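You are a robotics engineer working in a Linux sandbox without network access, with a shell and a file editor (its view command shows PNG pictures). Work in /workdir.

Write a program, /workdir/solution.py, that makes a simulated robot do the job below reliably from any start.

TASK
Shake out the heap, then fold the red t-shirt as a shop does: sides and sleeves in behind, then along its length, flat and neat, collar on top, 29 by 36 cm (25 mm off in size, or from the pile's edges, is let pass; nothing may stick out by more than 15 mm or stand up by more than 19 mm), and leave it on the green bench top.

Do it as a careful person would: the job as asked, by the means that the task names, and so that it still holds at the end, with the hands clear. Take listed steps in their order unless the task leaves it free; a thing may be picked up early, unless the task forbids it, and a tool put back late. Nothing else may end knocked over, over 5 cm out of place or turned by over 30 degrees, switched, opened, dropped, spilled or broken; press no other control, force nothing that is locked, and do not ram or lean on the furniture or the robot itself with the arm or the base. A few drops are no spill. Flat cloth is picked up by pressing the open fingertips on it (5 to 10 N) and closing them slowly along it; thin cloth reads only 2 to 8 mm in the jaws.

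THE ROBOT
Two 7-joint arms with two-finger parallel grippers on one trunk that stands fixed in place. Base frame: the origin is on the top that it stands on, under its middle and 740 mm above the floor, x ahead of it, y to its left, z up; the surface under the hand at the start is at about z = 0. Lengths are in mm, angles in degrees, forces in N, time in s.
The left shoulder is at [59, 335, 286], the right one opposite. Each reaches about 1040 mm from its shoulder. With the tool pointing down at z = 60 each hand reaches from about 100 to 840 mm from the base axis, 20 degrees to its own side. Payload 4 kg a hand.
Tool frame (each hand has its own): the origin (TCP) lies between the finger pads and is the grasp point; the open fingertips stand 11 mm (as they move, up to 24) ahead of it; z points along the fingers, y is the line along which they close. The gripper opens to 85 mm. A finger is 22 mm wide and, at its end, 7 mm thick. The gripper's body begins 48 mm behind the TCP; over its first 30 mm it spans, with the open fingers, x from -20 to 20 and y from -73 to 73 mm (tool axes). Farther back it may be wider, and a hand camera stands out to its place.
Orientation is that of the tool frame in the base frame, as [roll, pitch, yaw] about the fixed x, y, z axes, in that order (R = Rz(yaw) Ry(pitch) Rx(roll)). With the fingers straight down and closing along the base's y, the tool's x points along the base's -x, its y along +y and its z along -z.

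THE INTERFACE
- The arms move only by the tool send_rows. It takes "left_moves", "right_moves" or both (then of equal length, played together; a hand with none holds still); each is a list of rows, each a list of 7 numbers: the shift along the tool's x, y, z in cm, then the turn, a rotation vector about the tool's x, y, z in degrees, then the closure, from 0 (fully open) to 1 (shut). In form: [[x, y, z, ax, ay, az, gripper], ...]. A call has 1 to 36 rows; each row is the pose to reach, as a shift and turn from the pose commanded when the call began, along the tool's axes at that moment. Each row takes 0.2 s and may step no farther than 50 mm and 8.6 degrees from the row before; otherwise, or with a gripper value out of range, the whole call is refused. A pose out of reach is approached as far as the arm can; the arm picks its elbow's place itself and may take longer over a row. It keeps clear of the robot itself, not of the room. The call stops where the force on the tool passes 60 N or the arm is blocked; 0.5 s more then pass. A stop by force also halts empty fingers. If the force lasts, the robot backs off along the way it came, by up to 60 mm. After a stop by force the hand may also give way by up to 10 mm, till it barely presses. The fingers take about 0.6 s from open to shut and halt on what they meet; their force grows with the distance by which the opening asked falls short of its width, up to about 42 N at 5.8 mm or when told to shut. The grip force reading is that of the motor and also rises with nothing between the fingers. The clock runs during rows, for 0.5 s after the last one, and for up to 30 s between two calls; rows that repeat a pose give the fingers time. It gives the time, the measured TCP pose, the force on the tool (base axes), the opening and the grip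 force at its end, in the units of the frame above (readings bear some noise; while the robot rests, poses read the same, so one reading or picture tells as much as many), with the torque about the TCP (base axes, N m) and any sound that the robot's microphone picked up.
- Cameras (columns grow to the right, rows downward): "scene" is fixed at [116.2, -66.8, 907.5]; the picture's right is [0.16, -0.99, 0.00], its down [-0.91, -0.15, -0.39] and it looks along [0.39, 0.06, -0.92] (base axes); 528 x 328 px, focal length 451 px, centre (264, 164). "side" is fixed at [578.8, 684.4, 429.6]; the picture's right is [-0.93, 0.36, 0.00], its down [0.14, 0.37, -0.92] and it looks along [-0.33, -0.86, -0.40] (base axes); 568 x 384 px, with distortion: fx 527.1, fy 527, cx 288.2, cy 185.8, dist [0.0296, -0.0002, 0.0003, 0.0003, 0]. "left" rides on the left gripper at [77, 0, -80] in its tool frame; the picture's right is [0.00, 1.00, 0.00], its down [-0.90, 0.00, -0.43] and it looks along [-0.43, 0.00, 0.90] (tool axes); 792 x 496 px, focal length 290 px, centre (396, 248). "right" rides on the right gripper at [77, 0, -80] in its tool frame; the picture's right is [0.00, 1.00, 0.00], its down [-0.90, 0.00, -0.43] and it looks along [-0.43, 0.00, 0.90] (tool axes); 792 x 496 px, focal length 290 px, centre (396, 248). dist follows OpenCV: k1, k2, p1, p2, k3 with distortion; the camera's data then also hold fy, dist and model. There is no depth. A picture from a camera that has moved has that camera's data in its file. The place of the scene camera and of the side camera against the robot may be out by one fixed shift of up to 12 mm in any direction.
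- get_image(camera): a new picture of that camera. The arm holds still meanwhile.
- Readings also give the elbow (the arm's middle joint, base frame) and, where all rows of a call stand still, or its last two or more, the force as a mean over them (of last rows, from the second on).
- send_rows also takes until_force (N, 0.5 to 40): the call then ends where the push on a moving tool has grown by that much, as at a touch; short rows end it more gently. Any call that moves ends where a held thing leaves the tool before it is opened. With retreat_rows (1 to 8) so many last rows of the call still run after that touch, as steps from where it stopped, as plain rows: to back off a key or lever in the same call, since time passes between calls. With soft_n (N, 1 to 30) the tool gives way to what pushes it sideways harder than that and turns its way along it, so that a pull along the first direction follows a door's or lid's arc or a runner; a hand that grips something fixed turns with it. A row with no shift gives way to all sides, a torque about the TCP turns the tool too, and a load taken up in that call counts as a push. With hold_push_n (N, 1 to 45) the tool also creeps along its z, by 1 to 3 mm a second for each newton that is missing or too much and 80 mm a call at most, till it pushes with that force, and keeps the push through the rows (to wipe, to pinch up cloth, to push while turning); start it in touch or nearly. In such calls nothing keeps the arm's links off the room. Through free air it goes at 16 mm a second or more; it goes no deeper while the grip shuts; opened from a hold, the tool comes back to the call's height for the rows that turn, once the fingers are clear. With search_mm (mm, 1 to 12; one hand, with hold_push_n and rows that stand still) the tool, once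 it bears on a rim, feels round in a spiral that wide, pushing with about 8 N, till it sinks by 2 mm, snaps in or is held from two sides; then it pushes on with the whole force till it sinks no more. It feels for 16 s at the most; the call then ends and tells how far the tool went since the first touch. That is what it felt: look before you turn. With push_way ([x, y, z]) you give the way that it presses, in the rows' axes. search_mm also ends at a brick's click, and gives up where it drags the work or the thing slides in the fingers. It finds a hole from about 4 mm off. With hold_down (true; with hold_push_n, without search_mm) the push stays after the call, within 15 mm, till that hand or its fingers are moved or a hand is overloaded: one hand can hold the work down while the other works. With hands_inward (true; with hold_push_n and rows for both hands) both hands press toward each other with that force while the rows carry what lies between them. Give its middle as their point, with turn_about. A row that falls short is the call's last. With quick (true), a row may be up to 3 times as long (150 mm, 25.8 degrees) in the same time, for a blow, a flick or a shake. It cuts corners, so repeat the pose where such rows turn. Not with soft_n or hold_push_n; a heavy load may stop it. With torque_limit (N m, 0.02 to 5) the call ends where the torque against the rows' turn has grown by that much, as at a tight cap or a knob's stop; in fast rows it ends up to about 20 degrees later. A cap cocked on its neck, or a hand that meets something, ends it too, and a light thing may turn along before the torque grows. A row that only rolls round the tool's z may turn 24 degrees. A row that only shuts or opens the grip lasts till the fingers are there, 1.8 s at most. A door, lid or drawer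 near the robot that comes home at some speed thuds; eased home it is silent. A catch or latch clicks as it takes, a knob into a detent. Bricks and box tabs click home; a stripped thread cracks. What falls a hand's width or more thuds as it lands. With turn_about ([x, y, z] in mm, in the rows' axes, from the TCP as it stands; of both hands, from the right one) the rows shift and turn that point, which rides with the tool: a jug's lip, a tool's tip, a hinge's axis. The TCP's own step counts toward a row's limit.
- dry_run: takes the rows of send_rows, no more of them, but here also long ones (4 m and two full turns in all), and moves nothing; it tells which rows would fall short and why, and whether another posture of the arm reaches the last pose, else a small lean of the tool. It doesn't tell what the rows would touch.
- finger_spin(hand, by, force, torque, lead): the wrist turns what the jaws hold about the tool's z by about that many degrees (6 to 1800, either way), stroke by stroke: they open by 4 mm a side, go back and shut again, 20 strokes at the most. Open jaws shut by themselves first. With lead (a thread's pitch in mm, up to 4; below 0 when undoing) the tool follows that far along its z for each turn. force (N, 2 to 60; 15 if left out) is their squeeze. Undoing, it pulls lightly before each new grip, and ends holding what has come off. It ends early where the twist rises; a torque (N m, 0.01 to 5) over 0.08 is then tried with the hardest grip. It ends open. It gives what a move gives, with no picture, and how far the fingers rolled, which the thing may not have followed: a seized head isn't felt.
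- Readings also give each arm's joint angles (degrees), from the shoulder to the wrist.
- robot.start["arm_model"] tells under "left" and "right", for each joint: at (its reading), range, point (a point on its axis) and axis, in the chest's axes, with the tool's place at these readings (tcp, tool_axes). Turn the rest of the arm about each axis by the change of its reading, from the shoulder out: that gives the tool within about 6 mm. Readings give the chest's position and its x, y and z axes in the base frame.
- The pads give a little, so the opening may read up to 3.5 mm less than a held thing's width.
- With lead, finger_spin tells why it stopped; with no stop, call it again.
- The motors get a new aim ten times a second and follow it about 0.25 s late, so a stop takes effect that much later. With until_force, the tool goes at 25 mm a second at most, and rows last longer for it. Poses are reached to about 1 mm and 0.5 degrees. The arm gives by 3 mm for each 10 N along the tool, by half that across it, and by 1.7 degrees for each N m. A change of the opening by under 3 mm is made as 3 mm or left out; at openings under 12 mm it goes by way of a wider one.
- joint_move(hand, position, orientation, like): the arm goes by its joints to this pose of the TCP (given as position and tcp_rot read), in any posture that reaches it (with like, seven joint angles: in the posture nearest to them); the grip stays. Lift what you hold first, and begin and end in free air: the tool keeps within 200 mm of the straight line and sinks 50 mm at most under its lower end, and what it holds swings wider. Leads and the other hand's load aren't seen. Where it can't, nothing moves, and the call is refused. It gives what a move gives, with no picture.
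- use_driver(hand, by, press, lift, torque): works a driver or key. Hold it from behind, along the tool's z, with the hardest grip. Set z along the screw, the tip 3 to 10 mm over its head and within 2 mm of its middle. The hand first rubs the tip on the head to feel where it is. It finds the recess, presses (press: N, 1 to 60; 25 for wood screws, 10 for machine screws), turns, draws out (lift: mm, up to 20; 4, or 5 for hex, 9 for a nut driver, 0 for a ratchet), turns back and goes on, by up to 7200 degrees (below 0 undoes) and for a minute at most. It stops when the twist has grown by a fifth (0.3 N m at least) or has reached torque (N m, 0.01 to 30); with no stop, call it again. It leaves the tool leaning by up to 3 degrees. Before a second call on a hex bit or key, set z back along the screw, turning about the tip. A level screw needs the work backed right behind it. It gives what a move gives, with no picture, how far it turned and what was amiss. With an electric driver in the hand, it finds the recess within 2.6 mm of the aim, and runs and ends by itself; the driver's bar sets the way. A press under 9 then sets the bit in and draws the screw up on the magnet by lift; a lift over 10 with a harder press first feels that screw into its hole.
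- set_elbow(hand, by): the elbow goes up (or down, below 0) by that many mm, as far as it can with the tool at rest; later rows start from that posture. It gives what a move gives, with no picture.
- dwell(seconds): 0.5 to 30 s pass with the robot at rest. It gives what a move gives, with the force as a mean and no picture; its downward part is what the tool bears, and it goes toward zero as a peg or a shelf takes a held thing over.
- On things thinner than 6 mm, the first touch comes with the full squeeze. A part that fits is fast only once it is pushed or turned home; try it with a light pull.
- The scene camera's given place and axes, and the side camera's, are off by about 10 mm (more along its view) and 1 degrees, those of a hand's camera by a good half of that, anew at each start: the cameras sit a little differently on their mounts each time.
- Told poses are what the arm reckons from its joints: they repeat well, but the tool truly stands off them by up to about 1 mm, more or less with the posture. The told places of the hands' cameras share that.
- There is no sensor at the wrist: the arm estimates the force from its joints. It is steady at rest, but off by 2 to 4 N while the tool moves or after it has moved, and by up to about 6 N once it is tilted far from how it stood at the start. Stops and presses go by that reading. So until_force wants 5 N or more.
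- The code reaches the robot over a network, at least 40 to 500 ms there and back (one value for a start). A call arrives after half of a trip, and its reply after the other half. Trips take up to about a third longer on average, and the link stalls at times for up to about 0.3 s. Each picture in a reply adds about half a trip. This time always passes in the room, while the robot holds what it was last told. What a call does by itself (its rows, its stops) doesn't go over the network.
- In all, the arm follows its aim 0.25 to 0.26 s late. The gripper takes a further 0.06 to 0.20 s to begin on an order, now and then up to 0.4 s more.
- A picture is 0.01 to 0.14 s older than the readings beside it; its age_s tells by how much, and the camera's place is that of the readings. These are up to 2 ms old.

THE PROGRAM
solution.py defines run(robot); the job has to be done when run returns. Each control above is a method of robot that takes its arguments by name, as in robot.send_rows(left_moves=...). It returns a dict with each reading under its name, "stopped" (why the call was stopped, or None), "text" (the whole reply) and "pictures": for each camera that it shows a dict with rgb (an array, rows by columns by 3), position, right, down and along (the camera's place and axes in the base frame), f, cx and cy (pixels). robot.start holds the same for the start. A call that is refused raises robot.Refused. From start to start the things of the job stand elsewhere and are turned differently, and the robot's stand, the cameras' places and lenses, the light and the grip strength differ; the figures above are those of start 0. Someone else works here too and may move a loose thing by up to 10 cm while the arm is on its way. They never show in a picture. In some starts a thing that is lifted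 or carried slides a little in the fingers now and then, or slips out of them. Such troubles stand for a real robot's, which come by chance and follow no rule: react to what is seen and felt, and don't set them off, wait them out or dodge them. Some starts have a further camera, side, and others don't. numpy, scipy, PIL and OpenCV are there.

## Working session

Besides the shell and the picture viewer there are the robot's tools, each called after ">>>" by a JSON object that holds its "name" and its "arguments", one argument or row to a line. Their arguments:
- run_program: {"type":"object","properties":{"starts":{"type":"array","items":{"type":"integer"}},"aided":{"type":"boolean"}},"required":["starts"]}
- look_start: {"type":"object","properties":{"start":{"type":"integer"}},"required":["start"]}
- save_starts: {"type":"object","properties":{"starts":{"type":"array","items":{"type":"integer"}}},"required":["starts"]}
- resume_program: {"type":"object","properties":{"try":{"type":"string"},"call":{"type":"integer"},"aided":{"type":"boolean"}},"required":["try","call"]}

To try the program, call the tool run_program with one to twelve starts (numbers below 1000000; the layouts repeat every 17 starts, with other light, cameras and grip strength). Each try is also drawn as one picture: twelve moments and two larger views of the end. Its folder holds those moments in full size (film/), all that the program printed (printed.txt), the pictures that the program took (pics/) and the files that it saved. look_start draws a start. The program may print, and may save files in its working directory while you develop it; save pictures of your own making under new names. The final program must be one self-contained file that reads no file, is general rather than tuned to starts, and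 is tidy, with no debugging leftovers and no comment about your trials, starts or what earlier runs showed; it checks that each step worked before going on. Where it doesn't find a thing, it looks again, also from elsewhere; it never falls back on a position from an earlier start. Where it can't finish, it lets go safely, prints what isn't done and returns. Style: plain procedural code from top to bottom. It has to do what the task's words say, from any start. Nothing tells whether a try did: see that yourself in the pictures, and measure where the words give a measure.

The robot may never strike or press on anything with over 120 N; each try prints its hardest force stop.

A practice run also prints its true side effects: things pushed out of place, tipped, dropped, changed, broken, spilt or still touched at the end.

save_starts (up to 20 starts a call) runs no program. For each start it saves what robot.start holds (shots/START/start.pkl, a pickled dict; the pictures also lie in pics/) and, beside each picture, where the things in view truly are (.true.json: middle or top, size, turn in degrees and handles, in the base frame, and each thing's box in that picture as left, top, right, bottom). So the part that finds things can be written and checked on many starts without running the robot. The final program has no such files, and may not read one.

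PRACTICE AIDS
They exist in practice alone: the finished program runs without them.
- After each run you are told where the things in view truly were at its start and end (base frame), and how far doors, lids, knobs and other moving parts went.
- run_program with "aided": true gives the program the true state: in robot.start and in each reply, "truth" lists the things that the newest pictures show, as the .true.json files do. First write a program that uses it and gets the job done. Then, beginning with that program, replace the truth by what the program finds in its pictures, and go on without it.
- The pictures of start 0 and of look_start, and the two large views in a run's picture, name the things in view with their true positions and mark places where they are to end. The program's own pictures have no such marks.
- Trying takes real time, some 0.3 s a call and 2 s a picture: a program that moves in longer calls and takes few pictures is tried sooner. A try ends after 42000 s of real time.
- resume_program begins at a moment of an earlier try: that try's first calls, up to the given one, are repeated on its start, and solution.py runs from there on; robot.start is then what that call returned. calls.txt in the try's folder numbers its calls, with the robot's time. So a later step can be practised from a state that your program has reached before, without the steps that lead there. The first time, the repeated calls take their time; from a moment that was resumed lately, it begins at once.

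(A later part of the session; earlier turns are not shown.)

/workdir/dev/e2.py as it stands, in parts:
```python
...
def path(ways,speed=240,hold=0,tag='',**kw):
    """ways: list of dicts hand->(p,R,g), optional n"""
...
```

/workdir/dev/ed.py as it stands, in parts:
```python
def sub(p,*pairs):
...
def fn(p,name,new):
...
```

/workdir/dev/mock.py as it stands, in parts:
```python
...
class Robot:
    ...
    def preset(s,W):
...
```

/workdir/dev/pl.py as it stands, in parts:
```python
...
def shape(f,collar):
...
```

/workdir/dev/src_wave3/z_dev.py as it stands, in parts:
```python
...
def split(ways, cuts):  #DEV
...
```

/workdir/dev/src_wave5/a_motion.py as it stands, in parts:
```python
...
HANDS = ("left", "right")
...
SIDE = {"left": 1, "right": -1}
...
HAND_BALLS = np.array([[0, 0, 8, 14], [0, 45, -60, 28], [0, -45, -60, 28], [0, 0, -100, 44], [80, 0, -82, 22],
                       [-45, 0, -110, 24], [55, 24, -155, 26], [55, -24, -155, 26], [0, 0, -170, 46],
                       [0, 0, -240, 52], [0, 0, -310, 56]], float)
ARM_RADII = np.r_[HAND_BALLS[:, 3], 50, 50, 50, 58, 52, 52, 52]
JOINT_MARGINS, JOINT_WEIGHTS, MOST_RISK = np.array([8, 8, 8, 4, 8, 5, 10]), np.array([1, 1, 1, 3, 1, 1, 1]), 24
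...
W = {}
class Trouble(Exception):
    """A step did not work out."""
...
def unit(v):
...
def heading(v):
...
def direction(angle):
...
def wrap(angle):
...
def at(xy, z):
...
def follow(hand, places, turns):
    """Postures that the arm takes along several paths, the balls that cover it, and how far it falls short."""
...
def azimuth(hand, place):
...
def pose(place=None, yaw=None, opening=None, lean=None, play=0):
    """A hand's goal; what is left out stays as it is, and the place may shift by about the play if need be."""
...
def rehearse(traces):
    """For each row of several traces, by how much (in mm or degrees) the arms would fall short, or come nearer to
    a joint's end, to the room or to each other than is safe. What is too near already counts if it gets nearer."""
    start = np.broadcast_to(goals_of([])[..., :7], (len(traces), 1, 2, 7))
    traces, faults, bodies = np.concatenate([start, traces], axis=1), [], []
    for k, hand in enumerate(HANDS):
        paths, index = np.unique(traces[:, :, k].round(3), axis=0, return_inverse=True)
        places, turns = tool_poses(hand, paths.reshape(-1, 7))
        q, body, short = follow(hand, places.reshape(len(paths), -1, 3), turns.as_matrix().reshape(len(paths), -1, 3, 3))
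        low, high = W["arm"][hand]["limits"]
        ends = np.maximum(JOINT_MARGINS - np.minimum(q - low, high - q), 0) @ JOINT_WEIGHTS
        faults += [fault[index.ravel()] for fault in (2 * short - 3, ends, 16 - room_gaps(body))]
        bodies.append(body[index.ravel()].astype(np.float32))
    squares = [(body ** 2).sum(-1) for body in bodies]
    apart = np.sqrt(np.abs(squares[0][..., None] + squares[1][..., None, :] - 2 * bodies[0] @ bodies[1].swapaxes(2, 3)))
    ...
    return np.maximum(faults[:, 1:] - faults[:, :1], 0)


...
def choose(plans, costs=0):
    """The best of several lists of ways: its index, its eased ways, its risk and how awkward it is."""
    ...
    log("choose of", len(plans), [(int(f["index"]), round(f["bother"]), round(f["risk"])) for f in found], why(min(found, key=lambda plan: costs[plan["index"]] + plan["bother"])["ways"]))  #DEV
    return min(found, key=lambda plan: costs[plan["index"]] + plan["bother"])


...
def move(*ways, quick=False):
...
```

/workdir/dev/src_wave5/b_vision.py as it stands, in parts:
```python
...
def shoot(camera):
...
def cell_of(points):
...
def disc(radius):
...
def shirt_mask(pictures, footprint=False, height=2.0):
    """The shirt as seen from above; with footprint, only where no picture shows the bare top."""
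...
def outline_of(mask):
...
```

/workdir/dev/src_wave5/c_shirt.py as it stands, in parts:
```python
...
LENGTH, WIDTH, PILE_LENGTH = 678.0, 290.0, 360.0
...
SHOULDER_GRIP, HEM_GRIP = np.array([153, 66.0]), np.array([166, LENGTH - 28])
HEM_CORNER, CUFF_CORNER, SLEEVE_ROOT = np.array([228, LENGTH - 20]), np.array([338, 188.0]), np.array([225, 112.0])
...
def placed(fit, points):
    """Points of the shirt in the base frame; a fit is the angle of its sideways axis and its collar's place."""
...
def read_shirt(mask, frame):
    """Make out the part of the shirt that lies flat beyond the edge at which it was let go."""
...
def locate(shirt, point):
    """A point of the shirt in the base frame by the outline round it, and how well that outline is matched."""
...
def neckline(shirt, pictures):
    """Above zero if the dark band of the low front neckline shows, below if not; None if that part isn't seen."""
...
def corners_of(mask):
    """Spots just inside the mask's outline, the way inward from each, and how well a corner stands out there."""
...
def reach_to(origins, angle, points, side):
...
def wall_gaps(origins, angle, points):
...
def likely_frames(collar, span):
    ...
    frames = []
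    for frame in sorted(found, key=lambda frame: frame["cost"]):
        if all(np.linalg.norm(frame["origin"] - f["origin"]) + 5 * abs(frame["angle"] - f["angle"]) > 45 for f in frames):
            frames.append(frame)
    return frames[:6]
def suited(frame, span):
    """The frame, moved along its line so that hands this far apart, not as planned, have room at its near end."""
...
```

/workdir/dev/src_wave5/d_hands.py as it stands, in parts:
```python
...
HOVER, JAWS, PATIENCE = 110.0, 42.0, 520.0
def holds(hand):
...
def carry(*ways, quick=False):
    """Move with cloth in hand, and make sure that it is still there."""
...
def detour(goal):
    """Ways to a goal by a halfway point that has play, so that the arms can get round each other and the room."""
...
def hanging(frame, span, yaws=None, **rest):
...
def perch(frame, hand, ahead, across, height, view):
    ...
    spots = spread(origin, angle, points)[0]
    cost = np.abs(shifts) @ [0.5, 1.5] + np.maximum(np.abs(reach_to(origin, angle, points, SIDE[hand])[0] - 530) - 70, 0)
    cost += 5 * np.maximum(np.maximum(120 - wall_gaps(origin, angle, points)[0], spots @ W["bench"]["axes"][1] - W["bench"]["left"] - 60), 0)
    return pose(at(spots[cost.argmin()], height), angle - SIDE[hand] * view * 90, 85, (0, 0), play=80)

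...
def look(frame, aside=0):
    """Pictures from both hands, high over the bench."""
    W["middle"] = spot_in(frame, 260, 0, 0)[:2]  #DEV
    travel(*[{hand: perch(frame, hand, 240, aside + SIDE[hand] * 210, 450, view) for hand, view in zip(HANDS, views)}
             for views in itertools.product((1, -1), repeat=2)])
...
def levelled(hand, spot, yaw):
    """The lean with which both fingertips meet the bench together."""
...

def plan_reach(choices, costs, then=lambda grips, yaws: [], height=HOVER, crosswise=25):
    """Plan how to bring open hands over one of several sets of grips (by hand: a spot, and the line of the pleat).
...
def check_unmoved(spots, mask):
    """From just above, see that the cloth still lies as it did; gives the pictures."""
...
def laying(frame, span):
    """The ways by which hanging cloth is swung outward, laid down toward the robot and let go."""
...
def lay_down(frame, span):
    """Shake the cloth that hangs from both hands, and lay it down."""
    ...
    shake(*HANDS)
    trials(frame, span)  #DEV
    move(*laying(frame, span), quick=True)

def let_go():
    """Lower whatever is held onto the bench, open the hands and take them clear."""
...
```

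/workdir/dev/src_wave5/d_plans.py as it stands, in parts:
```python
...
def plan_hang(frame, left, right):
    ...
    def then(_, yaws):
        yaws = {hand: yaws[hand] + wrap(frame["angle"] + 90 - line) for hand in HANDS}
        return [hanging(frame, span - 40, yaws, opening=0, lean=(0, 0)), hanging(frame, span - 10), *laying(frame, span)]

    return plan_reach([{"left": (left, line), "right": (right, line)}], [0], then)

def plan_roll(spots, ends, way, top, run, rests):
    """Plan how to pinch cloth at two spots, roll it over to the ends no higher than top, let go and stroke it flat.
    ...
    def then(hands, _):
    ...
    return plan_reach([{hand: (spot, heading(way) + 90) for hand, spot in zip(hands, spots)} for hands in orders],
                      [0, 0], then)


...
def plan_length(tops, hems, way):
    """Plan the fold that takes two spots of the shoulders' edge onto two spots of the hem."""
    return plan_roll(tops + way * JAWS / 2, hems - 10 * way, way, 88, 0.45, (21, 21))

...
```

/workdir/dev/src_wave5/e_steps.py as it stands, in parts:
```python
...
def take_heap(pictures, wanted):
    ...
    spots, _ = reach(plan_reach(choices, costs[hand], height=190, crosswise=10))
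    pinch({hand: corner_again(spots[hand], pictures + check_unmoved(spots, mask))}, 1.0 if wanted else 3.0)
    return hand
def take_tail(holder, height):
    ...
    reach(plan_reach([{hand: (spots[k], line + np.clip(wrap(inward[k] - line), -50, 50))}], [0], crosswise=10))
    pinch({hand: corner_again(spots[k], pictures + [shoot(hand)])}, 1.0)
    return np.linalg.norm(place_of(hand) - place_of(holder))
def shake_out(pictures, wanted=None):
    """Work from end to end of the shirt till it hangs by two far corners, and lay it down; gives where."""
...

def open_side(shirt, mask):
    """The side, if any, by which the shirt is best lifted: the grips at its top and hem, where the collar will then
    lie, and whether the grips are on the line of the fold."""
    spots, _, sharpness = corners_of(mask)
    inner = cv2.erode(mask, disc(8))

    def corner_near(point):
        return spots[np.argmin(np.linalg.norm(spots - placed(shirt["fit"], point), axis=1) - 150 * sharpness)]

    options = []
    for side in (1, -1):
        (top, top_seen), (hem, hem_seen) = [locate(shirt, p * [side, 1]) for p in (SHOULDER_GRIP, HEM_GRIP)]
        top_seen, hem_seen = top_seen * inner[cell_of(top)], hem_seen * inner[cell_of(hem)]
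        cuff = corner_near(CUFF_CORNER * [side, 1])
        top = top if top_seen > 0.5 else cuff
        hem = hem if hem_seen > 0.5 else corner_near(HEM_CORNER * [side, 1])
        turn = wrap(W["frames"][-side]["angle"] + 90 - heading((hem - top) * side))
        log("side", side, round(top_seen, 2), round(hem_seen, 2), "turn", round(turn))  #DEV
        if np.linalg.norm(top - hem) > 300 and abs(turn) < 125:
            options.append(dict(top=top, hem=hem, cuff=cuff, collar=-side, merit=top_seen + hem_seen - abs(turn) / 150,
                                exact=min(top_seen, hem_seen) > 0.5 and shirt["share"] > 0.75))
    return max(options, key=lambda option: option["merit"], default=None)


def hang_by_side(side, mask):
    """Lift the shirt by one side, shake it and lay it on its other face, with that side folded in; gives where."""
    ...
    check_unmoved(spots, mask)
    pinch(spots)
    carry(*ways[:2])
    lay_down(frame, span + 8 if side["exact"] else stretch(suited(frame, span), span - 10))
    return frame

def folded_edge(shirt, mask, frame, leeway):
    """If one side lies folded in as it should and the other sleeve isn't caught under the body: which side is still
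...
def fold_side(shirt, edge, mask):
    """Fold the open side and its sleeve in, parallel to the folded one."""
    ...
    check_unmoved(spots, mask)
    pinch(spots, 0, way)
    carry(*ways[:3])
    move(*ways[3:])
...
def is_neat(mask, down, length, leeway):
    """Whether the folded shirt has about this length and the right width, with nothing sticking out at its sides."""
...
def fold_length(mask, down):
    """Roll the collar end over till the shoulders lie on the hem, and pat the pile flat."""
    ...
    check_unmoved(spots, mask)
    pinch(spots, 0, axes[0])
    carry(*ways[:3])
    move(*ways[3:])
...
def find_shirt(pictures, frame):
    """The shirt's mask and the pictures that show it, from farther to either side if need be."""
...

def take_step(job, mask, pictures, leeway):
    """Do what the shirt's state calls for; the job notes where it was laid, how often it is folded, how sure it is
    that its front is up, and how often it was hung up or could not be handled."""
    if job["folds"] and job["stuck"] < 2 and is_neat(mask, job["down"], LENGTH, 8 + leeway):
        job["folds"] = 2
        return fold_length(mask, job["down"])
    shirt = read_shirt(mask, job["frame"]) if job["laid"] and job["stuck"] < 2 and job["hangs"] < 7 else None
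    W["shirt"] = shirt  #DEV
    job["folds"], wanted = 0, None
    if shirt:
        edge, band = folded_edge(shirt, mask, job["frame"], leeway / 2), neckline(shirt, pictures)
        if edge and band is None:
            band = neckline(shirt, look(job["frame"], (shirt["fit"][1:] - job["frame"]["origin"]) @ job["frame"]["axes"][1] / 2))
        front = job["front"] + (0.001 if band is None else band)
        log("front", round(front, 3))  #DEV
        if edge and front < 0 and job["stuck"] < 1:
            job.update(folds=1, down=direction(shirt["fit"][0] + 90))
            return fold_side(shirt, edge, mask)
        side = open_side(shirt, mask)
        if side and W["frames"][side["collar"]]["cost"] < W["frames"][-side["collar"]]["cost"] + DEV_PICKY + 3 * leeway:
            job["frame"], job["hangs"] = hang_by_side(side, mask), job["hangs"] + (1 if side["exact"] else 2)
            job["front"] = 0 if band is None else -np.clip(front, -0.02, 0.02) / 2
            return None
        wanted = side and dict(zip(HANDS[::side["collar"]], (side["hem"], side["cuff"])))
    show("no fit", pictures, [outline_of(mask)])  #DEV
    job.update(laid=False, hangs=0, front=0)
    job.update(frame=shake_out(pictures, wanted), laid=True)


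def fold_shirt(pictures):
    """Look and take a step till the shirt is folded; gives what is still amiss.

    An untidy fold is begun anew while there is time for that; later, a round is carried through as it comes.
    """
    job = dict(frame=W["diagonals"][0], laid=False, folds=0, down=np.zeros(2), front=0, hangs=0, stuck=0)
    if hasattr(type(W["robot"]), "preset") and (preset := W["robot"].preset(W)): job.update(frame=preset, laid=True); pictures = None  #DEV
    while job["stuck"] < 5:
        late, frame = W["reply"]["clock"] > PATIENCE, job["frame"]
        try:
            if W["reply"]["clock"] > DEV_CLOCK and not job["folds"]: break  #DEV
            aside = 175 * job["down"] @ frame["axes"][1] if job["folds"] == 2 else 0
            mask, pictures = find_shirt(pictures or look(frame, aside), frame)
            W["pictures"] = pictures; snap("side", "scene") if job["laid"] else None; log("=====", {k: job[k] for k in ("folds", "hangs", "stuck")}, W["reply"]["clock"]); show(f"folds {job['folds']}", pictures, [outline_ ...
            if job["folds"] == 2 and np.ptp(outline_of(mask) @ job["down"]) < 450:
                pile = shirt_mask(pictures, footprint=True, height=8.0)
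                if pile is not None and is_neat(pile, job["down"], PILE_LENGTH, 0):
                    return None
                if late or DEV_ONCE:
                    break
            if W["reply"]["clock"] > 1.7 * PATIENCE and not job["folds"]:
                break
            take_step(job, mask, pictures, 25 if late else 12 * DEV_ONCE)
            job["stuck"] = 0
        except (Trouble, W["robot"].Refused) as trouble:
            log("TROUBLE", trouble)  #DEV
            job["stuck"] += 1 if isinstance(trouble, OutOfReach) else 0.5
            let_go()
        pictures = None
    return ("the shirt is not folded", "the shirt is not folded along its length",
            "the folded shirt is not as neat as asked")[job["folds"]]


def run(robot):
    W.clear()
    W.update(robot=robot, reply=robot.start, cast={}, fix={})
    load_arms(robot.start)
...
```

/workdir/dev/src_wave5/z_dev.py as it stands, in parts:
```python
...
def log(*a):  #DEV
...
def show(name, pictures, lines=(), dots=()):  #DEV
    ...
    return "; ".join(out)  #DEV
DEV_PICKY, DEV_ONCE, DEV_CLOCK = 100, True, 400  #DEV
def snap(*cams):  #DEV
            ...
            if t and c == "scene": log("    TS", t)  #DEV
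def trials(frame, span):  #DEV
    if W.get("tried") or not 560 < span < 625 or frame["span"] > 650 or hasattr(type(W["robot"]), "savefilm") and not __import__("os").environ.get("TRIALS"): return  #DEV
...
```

```bash
cd /workdir; for r in runs/013* runs/016* runs/017*; do echo "$r: $(grep -E '^pile' $r/log.txt | tail -1 | cut -c1-60) | $(grep -E '^    T ' $r/log.txt | tail -12 | awk '{print $NF}' | tr '\n' ' ')"; done; ls dev/src_wave3; grep -n "def fold_length" -A32 dev/src_wave3/e_steps.py; grep -n "^PATS" -A3 dev/src_wave4/*.py; head -5 runs/017_start132/calls.txt | cut -c1-300; grep TS runs/017_start132/log.txt | tail -1
```

```text
runs/013_start17:  | 617.0 36.0 36.0 36.0 36.0 603.0 602.0 602.0 602.0 602.0 604.0 41.0 
runs/013_start22: pile [342, 296] [2, 1] [3, 3] widths [291, 295, 300, 296] | 37.0 34.0 31.0 30.0 30.0 30.0 39.0 102.0 51.0 48.0 47.0 47.0 
runs/013_start23: pile [350, 290] [2, 2] [6, 2] widths [289, 294, 292, 285] | 53.0 45.0 37.0 37.0 37.0 37.0 43.0 115.0 51.0 49.0 49.0 49.0 
runs/013_start26:  | 616.0 616.0 616.0 35.0 35.0 35.0 39.0 622.0 622.0 622.0 622.0 29.0 
runs/013_start29:  | 884.0 199.0 199.0 199.0 609.0 609.0 608.0 608.0 609.0 609.0 609.0 39.0 
runs/013_start30:  | 42.0 42.0 42.0 42.0 42.0 42.0 42.0 42.0 42.0 42.0 42.0 42.0 
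runs/016_start105: pile [333, 306] [1, 8] [8, 2] widths [303, 309, 311, 292] | 38.0 41.0 109.0 49.0 47.0 47.0 48.0 48.0 48.0 48.0 47.0 47.0 
runs/016_start106:  | 35.0 612.0 611.0 610.0 30.0 30.0 30.0 34.0 612.0 611.0 611.0 35.0 
runs/016_start115:  | 611.0 612.0 26.0 26.0 26.0 38.0 608.0 609.0 607.0 607.0 607.0 26.0 
runs/016_start116:  | 419.0 608.0 609.0 609.0 609.0 610.0 610.0 609.0 611.0 610.0 610.0 53.0 
runs/016_start34: pile [352, 304] [2, 2] [14, 1] widths [305, 303, 304, 302] | 31.0 37.0 37.0 37.0 109.0 52.0 44.0 44.0 44.0 44.0 38.0 38.0 
runs/016_start40: pile [337, 293] [4, 3] [5, 2] widths [293, 294, 290, 281] | 37.0 106.0 50.0 49.0 48.0 46.0 46.0 46.0 46.0 46.0 44.0 44.0 
runs/017_start109: pile [351, 301] [9, 4] [10, 3] widths [298, 299, 297, 285] | 38.0 38.0 38.0 40.0 49.0 49.0 47.0 47.0 47.0 45.0 42.0 42.0 
runs/017_start114: pile [349, 316] [3, 2] [14, 3] widths [313, 318, 307, 300] | 29.0 29.0 35.0 42.0 43.0 43.0 44.0 44.0 44.0 43.0 41.0 41.0 
runs/017_start120: pile [318, 300] [2, 1] [12, 2] widths [288, 297, 301, 303] | 42.0 42.0 42.0 42.0 62.0 57.0 49.0 51.0 51.0 51.0 51.0 51.0 
runs/017_start122:  | 195.0 195.0 195.0 605.0 605.0 604.0 604.0 604.0 604.0 605.0 605.0 33.0 
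runs/017_start132: pile [344, 297] [2, 2] [13, 1] widths [296, 300, 296, 293] | 36.0 36.0 36.0 33.0 49.0 43.0 42.0 41.0 41.0 39.0 35.0 35.0 
runs/017_start133: pile [330, 326] [4, 10] [10, 5] widths [326, 329, 323, 301] | 42.0 42.0 42.0 41.0 62.0 65.0 55.0 55.0 49.0 46.0 46.0 46.0 
a_motion.py
b_vision.py
c_shirt.py
d_hands.py
e_steps.py
z_dev.py
242:def fold_length(pictures, mask, down, limit):
243-    """Roll the collar end over till the shoulders lie on the hem."""
244-    axes, points, (low, high) = measure(mask, down)
245-    shoulders = points[np.abs(points[:, 0] - (points[:, 0].min() + 95)) < 25, 1]
246-    lanes = np.array([shoulders.min() + INSET, shoulders.max() - INSET])
247-    tops = [points[np.abs(points[:, 1] - lane) < 8, 0].min() for lane in lanes]
248-    hem = hem_of(pictures, axes, low, high)
249-    hem = np.where(np.isnan(hem), [high[0], high[0], low[1], high[1]], hem)
250-
251-    def ends(hem):
252-        return np.c_[hem[:2] - 25, lanes - lanes.mean() + hem[2:].mean()] @ axes
253-
254-    spots = np.c_[np.add(tops, JAWS / 2), lanes] @ axes
255-    ways = take_to_fold(spots, 4, mask, ends(hem), axes[0], 85, np.array([21.0, 21.0]), limit)
256-    carry(*ways(ends(hem))[:2])
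257-    slid = hem_of([shoot(hand) for hand in HANDS], axes, low, high) - hem
258-    log("hem slid", slid.round(), "lanes", I(lanes), "hem", I(hem))  #DEV
259-    for pair in (slice(0, 2), slice(2, 4)):
260-        known = np.abs(slid[pair]) < 60
261-        hem[pair] += np.where(known, slid[pair], slid[pair][known].sum())
262-    if DEV_SPLIT: snap("side"); return split(ways(ends(hem))[2:], (1, 2))  #DEV
263-    move(*ways(ends(hem))[2:])
264-
265-
266-def shift_strip(mask, down):
267-    """Draw the strip by its far edge to where the arms can fold it; gives that place."""
268-    axes, _, (low, high) = measure(mask, down)
269-    collar, width = -int(np.sign(axes[0, 1])), high[1] - low[1]
270-    angle = heading(collar * axes[1])
271-    origin = [high[0] - 318, (low + high)[1] / 2] @ axes - width / 2 * direction(angle)
272-    shifts = np.array([(b, a) for b in range(20, 201, 10) for a in range(-150, 151, 10) if abs(a) <= b], float)
273-    origins, found = origin + shifts @ axes_of(angle), []
274-    for turn in range(-20, 21, 2):
1 6.2 s send_rows
2 9.2 s send_rows
3 9.5 s get_image
4 10.0 s get_image
5 15.4 s send_rows
    TS {'name': 'red t-shirt', 'centre': [343.0, 189.0, 12.0], 'corners': [[145.0, 107.0, 10.0], [405.0, -2.0, 5.0], [522.0, 284.0, 13.0], [261.0, 400.0, 5.0]], 'top_z': 35.0, 'own_corners': [[324.0, 368.0, 5.0], [452.0, 279.0, 13.0], [320.0, 190.0, 12.0], [413.0, 231.0, 26.0]], 'lies_open': 0.29, 'neck': [421.0, 338.0, 12.0]}
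```

```bash
cd /workdir; for s in 132 109 114; do echo == $s; awk '/^strip/{f=1} f' runs/017_start$s/log.txt | grep -E '^#|^    T |^pat' | sed -E 's/^    T \[\[.*\]\] \[[^]]*\]/   T/' | cut -c1-90 | tr '\n' ' ' | sed 's/#/\n#/g'; echo; done; cat dev/hm.py
```

```text
== 132

#reach:970 rows 16 clock 403.0 dt 9.3 real 32 miss 3      T 0.53 36.0 
#pinch:1004 rows 12 clock 408.3 dt 5.3 real 124 miss 3      T 0.53 33.0 
#fold_length:1343 rows 18 clock 413.2 dt 4.9 real 177 miss 7      T 0.27 49.0 
#fold_length:1344 rows 9 clock 416.1 dt 2.9 real 100 miss 7      T 0.28 43.0 pat [[467, 301], [268, 360]] 0 
#pat:1328 rows 7 clock 419.4 dt 3.3 real 55 miss 5      T 0.28 42.0 pat [[495, 255], [321, 368]] 0 
#pat:1328 rows 6 clock 421.9 dt 2.5 real 44 miss 4      T 0.28 41.0 pat [[457, 181], [236, 283]] 0 
#pat:1328 rows 7 clock 424.7 dt 2.8 real 57 miss 4      T 0.29 41.0 pat [[422, 105], [201, 208]] 0 
#pat:1328 rows 6 clock 427.4 dt 2.7 real 64 miss 4      T 0.29 39.0 pat [[387, 29], [166, 132]] 0 
#pat:1328 rows 6 clock 430.0 dt 2.6 real 42 miss 3      T 0.29 35.0 
#travel:900 rows 14 clock 434.4 dt 4.4 real 20 miss 3      T 0.29 35.0 
== 109

#reach:970 rows 16 clock 339.0 dt 9.3 real 42 miss 2      T 0.54 38.0 
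#pinch:1004 rows 12 clock 348.5 dt 9.5 real 309 miss 2      T 0.53 40.0 
#fold_length:1343 rows 18 clock 353.0 dt 4.5 real 182 miss 2      T 0.25 49.0 
#fold_length:1344 rows 9 clock 355.6 dt 2.6 real 94 miss 2      T 0.27 49.0 pat [[103, -201], [307, -235]] 0 
#pat:1328 rows 7 clock 358.6 dt 3.0 real 50 miss 2      T 0.28 47.0 pat [[69, -158], [255, -249]] 0 
#pat:1328 rows 6 clock 360.9 dt 2.3 real 36 miss 2      T 0.28 47.0 pat [[97, -80], [329, -155]] 0 
#pat:1328 rows 8 clock 363.8 dt 2.9 real 38 miss 2      T 0.28 47.0 pat [[122, -1], [355, -76]] 0 
#pat:1328 rows 6 clock 366.3 dt 2.5 real 37 miss 2      T 0.28 45.0 pat [[148, 79], [380, 4]] 1 
#pat:1328 rows 6 clock 368.7 dt 2.4 real 44 miss 1      T 0.28 42.0 
#travel:900 rows 14 clock 372.9 dt 4.2 real 17 miss 1      T 0.28 42.0 
== 114

#reach:970 rows 16 clock 372.6 dt 7.7 real 34 miss 2      T 0.54 29.0 
#pinch:1004 rows 12 clock 377.5 dt 4.9 real 171 miss 1      T 0.53 35.0 
#pinch:1004 rows 12 clock 381.4 dt 3.9 real 148 miss 2      T 0.52 42.0 
#fold_length:1343 rows 18 clock 385.8 dt 4.4 real 146 miss 2      T 0.28 43.0 
#fold_length:1344 rows 9 clock 388.4 dt 2.6 real 92 miss 17      T 0.29 43.0 pat [[455, 515], [248, 524]] 0 
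#pat:1328 rows 7 clock 391.0 dt 2.6 real 75 miss 17      T 0.29 44.0 pat [[494, 477], [298, 545]] 0 
#pat:1328 rows 6 clock 393.0 dt 2.0 real 55 miss 1      T 0.29 44.0 pat [[475, 396], [236, 442]] 0 
#pat:1328 rows 7 clock 395.3 dt 2.3 real 44 miss 2      T 0.29 44.0 pat [[460, 314], [220, 360]] 0 
#pat:1328 rows 7 clock 397.5 dt 2.2 real 42 miss 1      T 0.29 43.0 pat [[444, 232], [204, 278]] 0 
#pat:1328 rows 7 clock 399.9 dt 2.4 real 38 miss 2      T 0.29 41.0 
#travel:900 rows 15 clock 404.4 dt 4.5 real 24 miss 1      T 0.29 41.0 
import sys; sys.path.insert(0,'/workdir/dev')
from t10 import *
def hmap(a,b,c,R=260,s=2.):
    X,Y=np.meshgrid(np.arange(c[0]+R,c[0]-R,-s),np.arange(c[1]+R,c[1]-R,-s),indexing='ij');G=np.dstack([X,Y]).astype(np.float32)
    def feat(p):
        g=np.log(p['rgb'].astype(np.float32).sum(2)+20);return cv2.GaussianBlur(g,(0,0),.9)-cv2.GaussianBlur(g,(0,0),4)
    fa,fb=feat(a),feat(b);B=lambda x,k=4:cv2.GaussianBlur(x,(0,0),k)
    def ncc(A,Bb):return B(A*Bb)/np.sqrt(B(A*A)*B(Bb*Bb)+1e-10)
    A=S.sample(a,fa,G,0.);gr=S.sample(a,S.colours(a)[1].astype(np.float32),G,0.)*S.sample(b,S.colours(b)[1].astype(np.float32),G,0.);gr=cv2.erode(gr,np.ones((15,15)))>.9
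    best=max(((( A*S.sample(b,fb,G+np.float32([i,j]),0.))[gr].mean(),i,j) for i in range(-8,9) for j in range(-8,9)));o=np.float32(best[1:]);print(best)
    Z=np.arange(0,60,1.5);C=np.array([ncc(S.sample(a,fa,G,z),S.sample(b,fb,G+o,z)) for z in Z])
    # semi-global smoothing
    D=1-C;T=np.zeros_like(D)
    for ax in(1,2):
        for sg in(1,-1):
            V=np.moveaxis(D,ax,0)[::sg];L=V.copy()
            for i in range(1,len(V)):
                p=L[i-1];m=p.min(0);n=np.minimum(np.vstack([p[1:],p[-1:]]),np.vstack([p[:1],p[:-1]]))+.25;L[i]=V[i]+np.minimum(np.minimum(p,n),m+3)-m
            T+=np.moveaxis(L[::sg],0,ax)
    H=Z[T.argmin(0)];red=(S.sample(a,S.colours(a)[0].astype(np.float32),G,8.)>.5)&(S.sample(b,S.colours(b)[0].astype(np.float32),G+o,8.)>.5)
    print('height pct',np.percentile(H[red],[5,25,50,75,90,98]))
    im=cv2.applyColorMap(np.uint8(H*5).clip(0,255),cv2.COLORMAP_TURBO);im[~red]//=4;im=cv2.resize(im,(520,520),interpolation=0)
    for i in range(20,260,20):
        for j in range(20,260,20):
            if red[i,j]:cv2.putText(im,f'{H[i,j]:.0f}',(2*j-6,2*i+4),0,.38,(0,0,0))
    return np.hstack([cv2.resize(np.uint8(np.clip(S.sample(p,np.ascontiguousarray(p['rgb']),G,22.)*1.5,0,255))[:,:,::-1],(520,520),interpolation=cv2.INTER_CUBIC) for p in(a,b)]+[im])
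if __name__=='__main__':
    out=[]
    for a in sys.argv[1:]:
        run,i,j,x,y=a.split(':');P,L=setup(run);out.append(hmap(P[int(i)],P[int(j)],(int(x),int(y))))
    cv2.imwrite('/workdir/v/a.png',np.vstack(out))
```

```bash
cd /workdir
cat > /tmp/e1.py <<'E'
import sys; sys.path.insert(0,'/workdir/dev')
from ed import *
sub('a_motion.py',
 ("ARM_RADII = np.r_[HAND_BALLS[:, 3], 50, 50, 50, 58, 52, 52, 52]","ARM_RADII = np.r_[HAND_BALLS[:, 3], 50, 50, 55, 72, 57, 52, 52]"),
 ("    return min(found, key=lambda plan: costs[plan[\"index\"]] + plan[\"bother\"])\n",
  "    return min(found, key=lambda plan: (plan[\"risk\"] > MOST_RISK - 4, costs[plan[\"index\"]] + plan[\"bother\"]))\n"),
 ("""        q, body, short = follow(hand, places.reshape(len(paths), -1, 3), turns.as_matrix().reshape(len(paths), -1, 3, 3))
""","""        shape = paths.shape[:2]
        q, body, short = follow(hand, places.reshape(*shape, 3), turns.as_matrix().reshape(*shape, 3, 3))
"""))
fn('d_hands.py','pinch','''
def pinch(spots, mask, height=0.0):
    """Press the open fingertips on the cloth, close them slowly along it and lift a little.

    The finger nearer to the cloth's middle stays in place, and the other one does all the gathering.
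    """
    middle, sweep = outline_of(mask).mean(0), {hand: direction(W["state"][hand][3] + 90) for hand in spots}
    sweep = {hand: line * np.copysign(1, line @ (middle - spots[hand])) for hand, line in sweep.items()}
    for attempt in range(3):
        opening, z = JAWS + 12 * attempt, height - 1.5 * attempt
        ends = {hand: spot + sweep[hand] * (JAWS - 9) / 2 for hand, spot in spots.items()}

        def way(width, lift, rows=1):
            return dict({hand: pose(at(end - sweep[hand] * max(width - 9, 0) / 2, z + lift), opening=width)
                         for hand, end in ends.items()}, rows=rows)

        closing = [way(width, 0) for width in (*np.linspace(opening, 9, 5)[1:], 0)]
        move(way(opening, 20, 1 + attempt), way(opening, 0, 2), *closing, way(0, 1.5), way(0, 16, 2))
        spots = {hand: spot for hand, spot in spots.items() if not holds(hand)}
        if not spots:
            return
    raise Trouble("the fingers caught no cloth")
''')
fn('d_hands.py','stretch','''
def stretch(frame, span, most=830):
    """Draw the hands apart till the cloth between them is taut; gives the span at which it just isn't."""
    def pull():
        return np.subtract(W["reply"]["right_force"], W["reply"]["left_force"])[:2] @ frame["axes"][1]

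    slack = pull()
    while pull() - slack < 6:
        if span >= most:
            return span - 3 * max(pull() - slack, 0)
        span = min(span + (30 if pull() - slack < 2.5 else 15), most)
        carry(hanging(frame, span))
        log("stretch", round(span), round(pull() - slack, 1))  #DEV
    return span - 28
''')
fn('d_hands.py','plan_reach','''
def plan_reach(choices, costs, then=lambda grips, yaws: [], height=HOVER, crosswise=25, outward=0):
    """Plan how to bring open hands over one of several sets of grips (by hand: a spot, and the line of the pleat).

    The wrists are turned so that the ways given by then(grips, yaws) can follow. At a cost, a pleat may lie crosswise;
    it is then taken a little outward, away from the other hand's.
    """
    plans, notes = [], []
    for grips, cost in zip(choices, costs):
        middle = np.mean([spot for spot, _ in grips.values()], axis=0)
        for twists in itertools.product((0, 90, 180, 270), repeat=len(grips)):
            spots, yaws = {}, {}
            for (hand, (spot, line)), twist in zip(grips.items(), twists):
                spots[hand] = spot + (outward if twist % 180 else 0) * unit(spot - middle)
                yaws[hand] = azimuth(hand, spot) + wrap(line + twist - azimuth(hand, spot))
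            over = {hand: pose(at(spot, height), yaws[hand], JAWS, levelled(hand, spot, yaws[hand]))
                    for hand, spot in spots.items()}
            plans.append(detour(over) + [{hand: pose(at(spot, 0)) for hand, spot in spots.items()}] + then(spots, yaws))
            notes.append((spots, cost, crosswise * np.count_nonzero(np.mod(twists, 180))))
    plan = choose(plans, [cost + twisted for _, cost, twisted in notes])
    spots, _, twisted = notes[plan["index"]]
    log("crosswise", twisted) if twisted else None  #DEV
    return dict(plan, spots=spots, bother=plan["bother"] + twisted)
''')
sub('d_hands.py',
 ("""    cost = np.abs(shifts) @ [0.5, 1.5] + np.maximum(np.abs(reach_to(origin, angle, points, SIDE[hand])[0] - 530) - 70, 0)
    cost += 5 * np.maximum(np.maximum(120 - wall_gaps(origin, angle, points)[0], spots @ W["bench"]["axes"][1] - W["bench"]["left"] - 60), 0)
""","""    strained = np.abs(reach_to(origin, angle, points, SIDE[hand])[0] - 530) - 70
    walled, past = 120 - wall_gaps(origin, angle, points)[0], spots @ W["bench"]["axes"][1] - W["bench"]["left"] - 60
    cost = np.abs(shifts) @ [0.5, 1.5] + np.maximum(strained, 0) + 5 * np.maximum(np.maximum(walled, past), 0)
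"""),
 ("aside + SIDE[hand] * 210","aside + SIDE[hand] * 190"),
 ("    trials(frame, span)  #DEV\n",""))
sub('d_plans.py',
 ("""        return [hanging(frame, span - 40, yaws, opening=0, lean=(0, 0)), hanging(frame, span - 10), *laying(frame, span)]
""","""        lifting = [hanging(frame, span - 40, yaws, opening=0, lean=(0, 0)), hanging(frame, span - 10)]
        return lifting + laying(frame, span)
"""),
 ("def plan_roll(spots, ends, way, top, run, rests):","def plan_roll(spots, ends, way, top, run, rests, **options):"),
 ("[0, 0], then)\n","[0, 0], then, **options)\n"),
 ("hems - 10 * way, way, 88, 0.45, (21, 21))","hems - 14 * way, way, 88, 0.2, (21, 21), crosswise=100, outward=12)"))
sub('c_shirt.py',
 ("""        if all(np.linalg.norm(frame["origin"] - f["origin"]) + 5 * abs(frame["angle"] - f["angle"]) > 45 for f in frames):
""","""        gaps = [np.linalg.norm(frame["origin"] - f["origin"]) + 5 * abs(frame["angle"] - f["angle"]) for f in frames]
        if min(gaps, default=np.inf) > 45:
"""))
sub('e_steps.py',
 ("pictures + check_unmoved(spots, mask))}, 1.0 if wanted else 3.0)","pictures + check_unmoved(spots, mask))}, mask, 1.0 if wanted else 3.0)"),
 ("pictures + [shoot(hand)])}, 1.0)","pictures + [shoot(hand)])}, mask, 1.0)"),
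 ("    pinch(spots)\n","    pinch(spots, mask)\n"),
 ("    pinch(spots, 0, way)\n","    pinch(spots, mask)\n"),
 ("    pinch(spots, 0, axes[0])\n","    pinch(spots, mask, -1.0)\n"))
E
python3 /tmp/e1.py; grep -n "def setup\|def pics" -A12 dev/t8.py | head -40; cat dev/sv.py; grep -n "def preset" -A25 dev/mock.py
```

```text
5:def pics(run):
6-    out=[]
7-    for f in sorted(glob.glob(f'/workdir/runs/{run}/pics/*.png')):
8-        n=f[:-4].split('_')[-1]
9-        d=json.load(open(f[:-4]+'.json'));d={k:(np.array(v) if isinstance(v,list) else v) for k,v in d.items()}
10-        d['rgb']=cv2.imread(f)[:,:,::-1].copy();d['name']=n;d['file']=f;out.append(d)
11-    return out
12-if __name__=='__main__':
13-    ims=[]
14-    for run in sys.argv[1:]:
15-        S.W.update(cast={},fix={})
16-        P=[p for p in pics(run) if p['name'] in S.HANDS][:8]
17-        for p in P:
import sys,os;sys.path.insert(0,'/workdir/dev')
import mock,numpy as np,multiprocessing as mp
def job(n):
    m=mock.load('/workdir/dev_solution.py');os.chdir('/tmp');out=[];m.log=lambda *a:out.append(' '.join(map(str,a))[:170]) if a[0] in('bench','frame','risk','lane') else None
    r=mock.Robot(n,1);m.fold_shirt=lambda p:None
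    try:m.run(r)
    except Exception as e:out.append(repr(e))
    return f'## {n} wall {r.wall:.0f} end {r.end:.0f}\n'+'\n'.join(out+r.ev)
with mp.Pool(2) as p:print(*p.map(job,map(int,sys.argv[1:])),sep='\n')
174:    def preset(s,W):
175-        c=int(os.environ.get('HUNG',0))
176-        if not c:return None
177-        if c==2:c=min((1,-1),key=lambda c:W['frames'][c]['cost'])
178-        frame=W['frames'][c];P=s.c.P;L=P[:,1].max();t=P[:,0]+135;z=3+1.6*P[:,2]+np.clip(-t/8+.5,0,1)*(7-3.2*P[:,2]);b=np.abs(t);E=frame['extent']
179-        if E<500:z=np.where(t>2*E-501,z+6*np.clip((E-t)/8+.5,0,1),z);z=np.where(t>E,3-1.6*P[:,2],z);b=np.where(t>E,2*E-b,b)
180-        xy=frame['origin']+np.c_[b,c*(P[:,1]-L+358)]@frame['axes'];s.c.x=f4(np.c_[xy,z]);s.c.v*=0
181-        for k in range(40):s.c.step()
182-        return frame
183-    def savefilm(s,f,cols=5,last=40):
184-        F=s.film[-last:] or [np.zeros((220,320,3),np.uint8)];F=F+[F[0]*0]*(-len(F)%cols);cv2.imwrite(f,np.vstack([np.hstack(F[i:i+cols]) for i in range(0,len(F),cols)])[:,:,::-1])
185-def load(f):
186-    sp=importlib.util.spec_from_file_location('sol',f);m=importlib.util.module_from_spec(sp);sp.loader.exec_module(m);return m
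187-if __name__=='__main__':
188-    m=load(os.path.abspath(sys.argv[1]));n,seed=int(sys.argv[2]),int(sys.argv[3]);d=f'/workdir/loc/{n}_{seed}';os.makedirs(d,exist_ok=True);os.chdir(d);os.system('rm -f *')
189-    r=Robot(n,seed);t0=time.time()
190-    try:m.run(r)
191-    finally:
192-        r.savefilm('film.png');print(*r.ev,sep='\n');print('clock',round(r.clock),'awake',round(r.awake),'compute',round(r.comp,1),'real',round(time.time()-t0))
```

```bash
cd /workdir; python3 - <<'E'
import re,glob
for f in sorted(glob.glob('runs/01[67]_*/log.txt')):
    L=open(f).read().split('\n');out=[]
    for i,l in enumerate(L):
        if l.startswith('#pinch'):
            w=[re.search(r' w ([\d.]+)',x).group(1) for x in L[i+1:i+5] if re.match(r'    [lr] \[',x)]
            nxt=next((x.split(':')[0][1:] for x in L[i+1:] if x.startswith('#') and not x.startswith('#pinch')),'')
            dt=re.search(r'dt ([\d.]+)',l).group(1)
            out.append(f"{nxt[:9]}:{'/'.join(w[:2])}")
    print(f[5:17],' '.join(o for o in out if not o.startswith(('take_tail','shake_out','travel'))))
E
```

```text
016_start105 hang_by_s:4.0/3.1 hang_by_s:3.6/3.6 hang_by_s:3.1/3.6 fold_side:2.9/2.4 fold_leng:0.0/2.9 fold_leng:2.9
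016_start106 hang_by_s:3.6/4.0 hang_by_s:4.0/3.6 hang_by_s:4.0/3.2 hang_by_s:4.4/3.2 hang_by_s:4.4/4.0
016_start115 hang_by_s:3.6/4.0 hang_by_s:4.4/3.6
016_start116 hang_by_s:3.6/4.8
016_start34/ hang_by_s:3.5/3.5 hang_by_s:3.5/3.1 fold_side:3.5/3.1 fold_leng:0.0/4.3 fold_leng:0.0 fold_leng:3.5
016_start40/ hang_by_s:3.4/3.4 hang_by_s:3.0/4.2 fold_side:4.2/3.0 fold_leng:2.7/3.0
017_start109 hang_by_s:2.5/2.8 hang_by_s:3.1/3.1 fold_side:4.0/3.7 fold_leng:3.7/4.3
017_start114 hang_by_s:5.2/3.2 hang_by_s:3.6/4.0 fold_side:2.8/4.0 fold_leng:0.0/4.4 fold_leng:2.0
017_start120 hang_by_s:3.2/4.4 hang_by_s:3.6/4.0 hang_by_s:3.6/3.6 fold_side:4.4/4.0 fold_leng:4.4/3.2
017_start122 hang_by_s:5.0/4.3
017_start132 hang_by_s:5.9/3.7 hang_by_s:3.7/3.7 hang_by_s:4.1/3.7 fold_side:3.7/3.3 fold_leng:3.3/3.3
017_start133 hang_by_s:3.2/2.9 fold_side:4.0/2.9 fold_leng:0.0/2.9 fold_leng:1.2
```

```bash
cd /workdir; cat > /tmp/e2.py <<'E'
import sys; sys.path.insert(0,'/workdir/dev')
from ed import *
fn('e_steps.py','open_side','''
def open_side(shirt, mask):
    """The side, if any, by which the shirt is best lifted: the grips at its top and hem, how far apart they are in
    the cloth, where the collar will then lie, and whether they are on the line of the fold."""
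    spots, _, sharpness = corners_of(mask)
    inner = cv2.erode(mask, disc(8))

    def corner_near(point):
        return spots[np.argmin(np.linalg.norm(spots - placed(shirt["fit"], point), axis=1) - 150 * sharpness)]

    options = []
    for side in (1, -1):
        (top, top_seen), (hem, hem_seen) = [locate(shirt, p * [side, 1]) for p in (SHOULDER_GRIP, HEM_GRIP)]
        top_seen, hem_seen = top_seen * inner[cell_of(top)], hem_seen * inner[cell_of(hem)]
        cuff = corner_near(CUFF_CORNER * [side, 1])
        top, upper = (top, SHOULDER_GRIP) if top_seen > 0.5 else (cuff, CUFF_CORNER)
        hem, lower = (hem, HEM_GRIP) if hem_seen > 0.5 else (corner_near(HEM_CORNER * [side, 1]), HEM_CORNER)
        turn = wrap(W["frames"][-side]["angle"] + 90 - heading((hem - top) * side))
        log("side", side, round(top_seen, 2), round(hem_seen, 2), "turn", round(turn))  #DEV
        if np.linalg.norm(top - hem) > 300 and abs(turn) < 125:
            options.append(dict(top=top, hem=hem, cuff=cuff, apart=np.linalg.norm(upper - lower), collar=-side,
                                exact=min(top_seen, hem_seen) > 0.5 and shirt["share"] > 0.75,
                                merit=top_seen + hem_seen - abs(turn) / 150))
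    return max(options, key=lambda option: option["merit"], default=None)
''')
sub('e_steps.py',
 ("""    lay_down(frame, span + 8 if side["exact"] else stretch(suited(frame, span), span - 10))
""","""    lay_down(frame, span + 8 if side["exact"] else stretch(suited(frame, span), span - 10, side["apart"] + 8))
"""))
fn('e_steps.py','take_step','''
def take_step(job, mask, pictures, leeway):
    """Do what the shirt's state calls for.

    The job notes where the shirt was laid, how often it is folded, how sure it is that its front is up, whether it
    was last held on the line of the fold, and how often it was hung up or could not be handled.
    """
    frame, handy = job["frame"], job["stuck"] < 2
    if job["folds"] and handy and is_neat(mask, job["down"], LENGTH, 8 + leeway):
        job["folds"] = 2
        return fold_length(mask, job["down"])
    if job["folds"]:
        print("The fold is untidy; beginning anew.")
        frame["cost"] *= 1.5
    shirt = read_shirt(mask, frame) if job["laid"] and handy and job["hangs"] < 7 else None
    W["shirt"] = shirt  #DEV
    job["folds"], wanted = 0, None
    if shirt:
        edge, band = folded_edge(shirt, mask, frame, leeway / 2), neckline(shirt, pictures)
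        if edge and band is None:
            band = neckline(shirt, look(frame, (shirt["fit"][1:] - frame["origin"]) @ frame["axes"][1] / 2))
        front = job["front"] + (0.001 if band is None else band)
        log("front", round(front, 3))  #DEV
        if edge and front < 0 and job["stuck"] < 1 and (job["exact"] or leeway > 10):
            job.update(folds=1, down=direction(shirt["fit"][0] + 90))
            return fold_side(shirt, edge, mask)
        side = open_side(shirt, mask)
        if side and W["frames"][side["collar"]]["cost"] < W["frames"][-side["collar"]]["cost"] + 60 + 3 * leeway:
            job.update(frame=hang_by_side(side, mask), hangs=job["hangs"] + 2 - side["exact"], exact=side["exact"],
                       front=0 if band is None else -np.clip(front, -0.02, 0.02) / 2)
            return None
        wanted = side and dict(zip(HANDS[::side["collar"]], (side["hem"], side["cuff"])))
    show("no fit", pictures, [outline_of(mask)])  #DEV
    job.update(laid=False, exact=False, hangs=0, front=0)
    job.update(frame=shake_out(pictures, wanted), laid=True)
''')
fn('e_steps.py','fold_shirt','''
def fold_shirt(pictures):
    """Look and take a step till the shirt is folded; gives what is still amiss.

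    An untidy fold is begun anew while there is time for that; later, a round is carried through as it comes.
    """
    job = dict(frame=W["diagonals"][0], laid=False, exact=False, folds=0, down=np.zeros(2), front=0, hangs=0, stuck=0)
    if hasattr(type(W["robot"]), "preset") and (preset := W["robot"].preset(W)): job.update(frame=preset, laid=True, exact=True); pictures = None  #DEV
    while job["stuck"] < 5:
        overtime, frame = W["reply"]["clock"] - PATIENCE, job["frame"]
        try:
            if W["reply"]["clock"] > DEV_CLOCK and not job["folds"]: break  #DEV
            aside = 175 * job["down"] @ frame["axes"][1] if job["folds"] == 2 else 0
            mask, pictures = find_shirt(pictures or look(frame, aside), frame)
            W["pictures"] = pictures; snap("side", "scene") if job["laid"] else None; log("=====", {k: job[k] for k in ("folds", "hangs", "stuck")}, W["reply"]["clock"]); show(f"folds {job['folds']}", pictures, [outline_of(mask)]) if job["folds"] == 2 else None  #DEV
            if job["folds"] == 2 and np.ptp(outline_of(mask) @ job["down"]) < 450:
                pile = shirt_mask(pictures, footprint=True, height=8.0)
                trials(pile, job)  #DEV
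                if pile is not None and is_neat(pile, job["down"], PILE_LENGTH, 0):
                    return None
                if overtime > 0:
                    break
                if DEV_ONCE: break  #DEV
            if overtime > 0.7 * PATIENCE and not job["folds"]:
                break
            take_step(job, mask, pictures, np.clip(overtime / 12, 0, 25))
            job["stuck"] = 0
        except (Trouble, W["robot"].Refused) as trouble:
            print(f"Trouble: {trouble}; letting go and looking again.")
            log("TROUBLE", trouble)  #DEV
            job["stuck"] += 1 if isinstance(trouble, OutOfReach) else 0.5
            let_go()
        pictures = None
    return ("the shirt is not folded", "the shirt is not folded along its length",
            "the folded shirt is not as neat as asked")[job["folds"]]
''')
s=open('/workdir/src/z_dev.py').read()
s=s[:s.index('def trials(')].replace("DEV_PICKY, DEV_ONCE, DEV_CLOCK = 100, True, 400","DEV_ONCE, DEV_CLOCK = True, 520")
s+='''def trials(pile, job):  #DEV
    pass  #DEV
'''
open('/workdir/src/z_dev.py','w').write(s)
E
python3 /tmp/e2.py; ./build.sh; OMP_NUM_THREADS=1 timeout 550 python3 dev/sv.py 0 5 9 12 6 16 13 3 1 4 7 14 2>&1 | grep -E '^##|^frame (1|-1)|Err|rror' | sed "s/'//g" | cut -c1-110
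```

```text
## 0 wall 738 end 440
frame 1 {cost: 7, origin: [170, -160], angle: 12, extent: 530} [590, 485]
frame -1 {cost: 29, origin: [215, 56], angle: -9, extent: 500} [450, 545]
## 5 wall 738 end 490
frame 1 {cost: 13, origin: [225, -124], angle: 12, extent: 507} [555, 430]
frame -1 {cost: 18, origin: [225, 104], angle: -12, extent: 507} [430, 555]
## 9 wall 738 end 390
frame 1 {cost: 7, origin: [170, -160], angle: 12, extent: 530} [590, 485]
frame -1 {cost: 64, origin: [215, -112], angle: -9, extent: 500} [450, 545]
## 12 wall 738 end 840
frame 1 {cost: 51, origin: [200, 104], angle: 6, extent: 497} [540, 480]
frame -1 {cost: 7, origin: [180, 200], angle: -12, extent: 530} [475, 590]
## 6 wall 688 end 390
frame 1 {cost: 11, origin: [165, -160], angle: 15, extent: 527} [585, 430]
frame -1 {cost: 107, origin: [135, -148], angle: -3, extent: 493} [505, 535]
## 16 wall 688 end 440
frame 1 {cost: 11, origin: [165, -160], angle: 15, extent: 527} [585, 430]
frame -1 {cost: 49, origin: [145, 80], angle: -27, extent: 527} [425, 585]
## 13 wall 638 end 440
frame 1 {cost: 43, origin: [140, -160], angle: 15, extent: 510} [560, 405]
frame -1 {cost: 83, origin: [120, 80], angle: -24, extent: 510} [400, 560]
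## 3 wall 538 end 540
frame 1 {cost: 259, origin: [80, 140], angle: -9, extent: 393} [385, 425]
frame -1 {cost: 207, origin: [100, 152], angle: -6, extent: 428} [380, 440]
## 1 wall 438 end 739
frame 1 {cost: 202, origin: [130, 248], angle: 0, extent: 510} [560, 400]
frame -1 {cost: 147, origin: [120, 236], angle: -3, extent: 403} [435, 395]
## 4 wall 488 end 690
frame 1 {cost: 125, origin: [115, 164], angle: -15, extent: 510} [560, 400]
frame -1 {cost: 118, origin: [115, 164], angle: -15, extent: 408} [440, 400]
## 7 wall 538 end 640
frame 1 {cost: 61, origin: [135, 116], angle: -27, extent: 527} [585, 425]
frame -1 {cost: 98, origin: [135, 116], angle: -27, extent: 433} [465, 425]
## 14 wall 438 end 640
frame 1 {cost: 242, origin: [120, 224], angle: -3, extent: 457} [480, 385]
frame -1 {cost: 385, origin: [120, 284], angle: -51, extent: 507} [495, 555]
```

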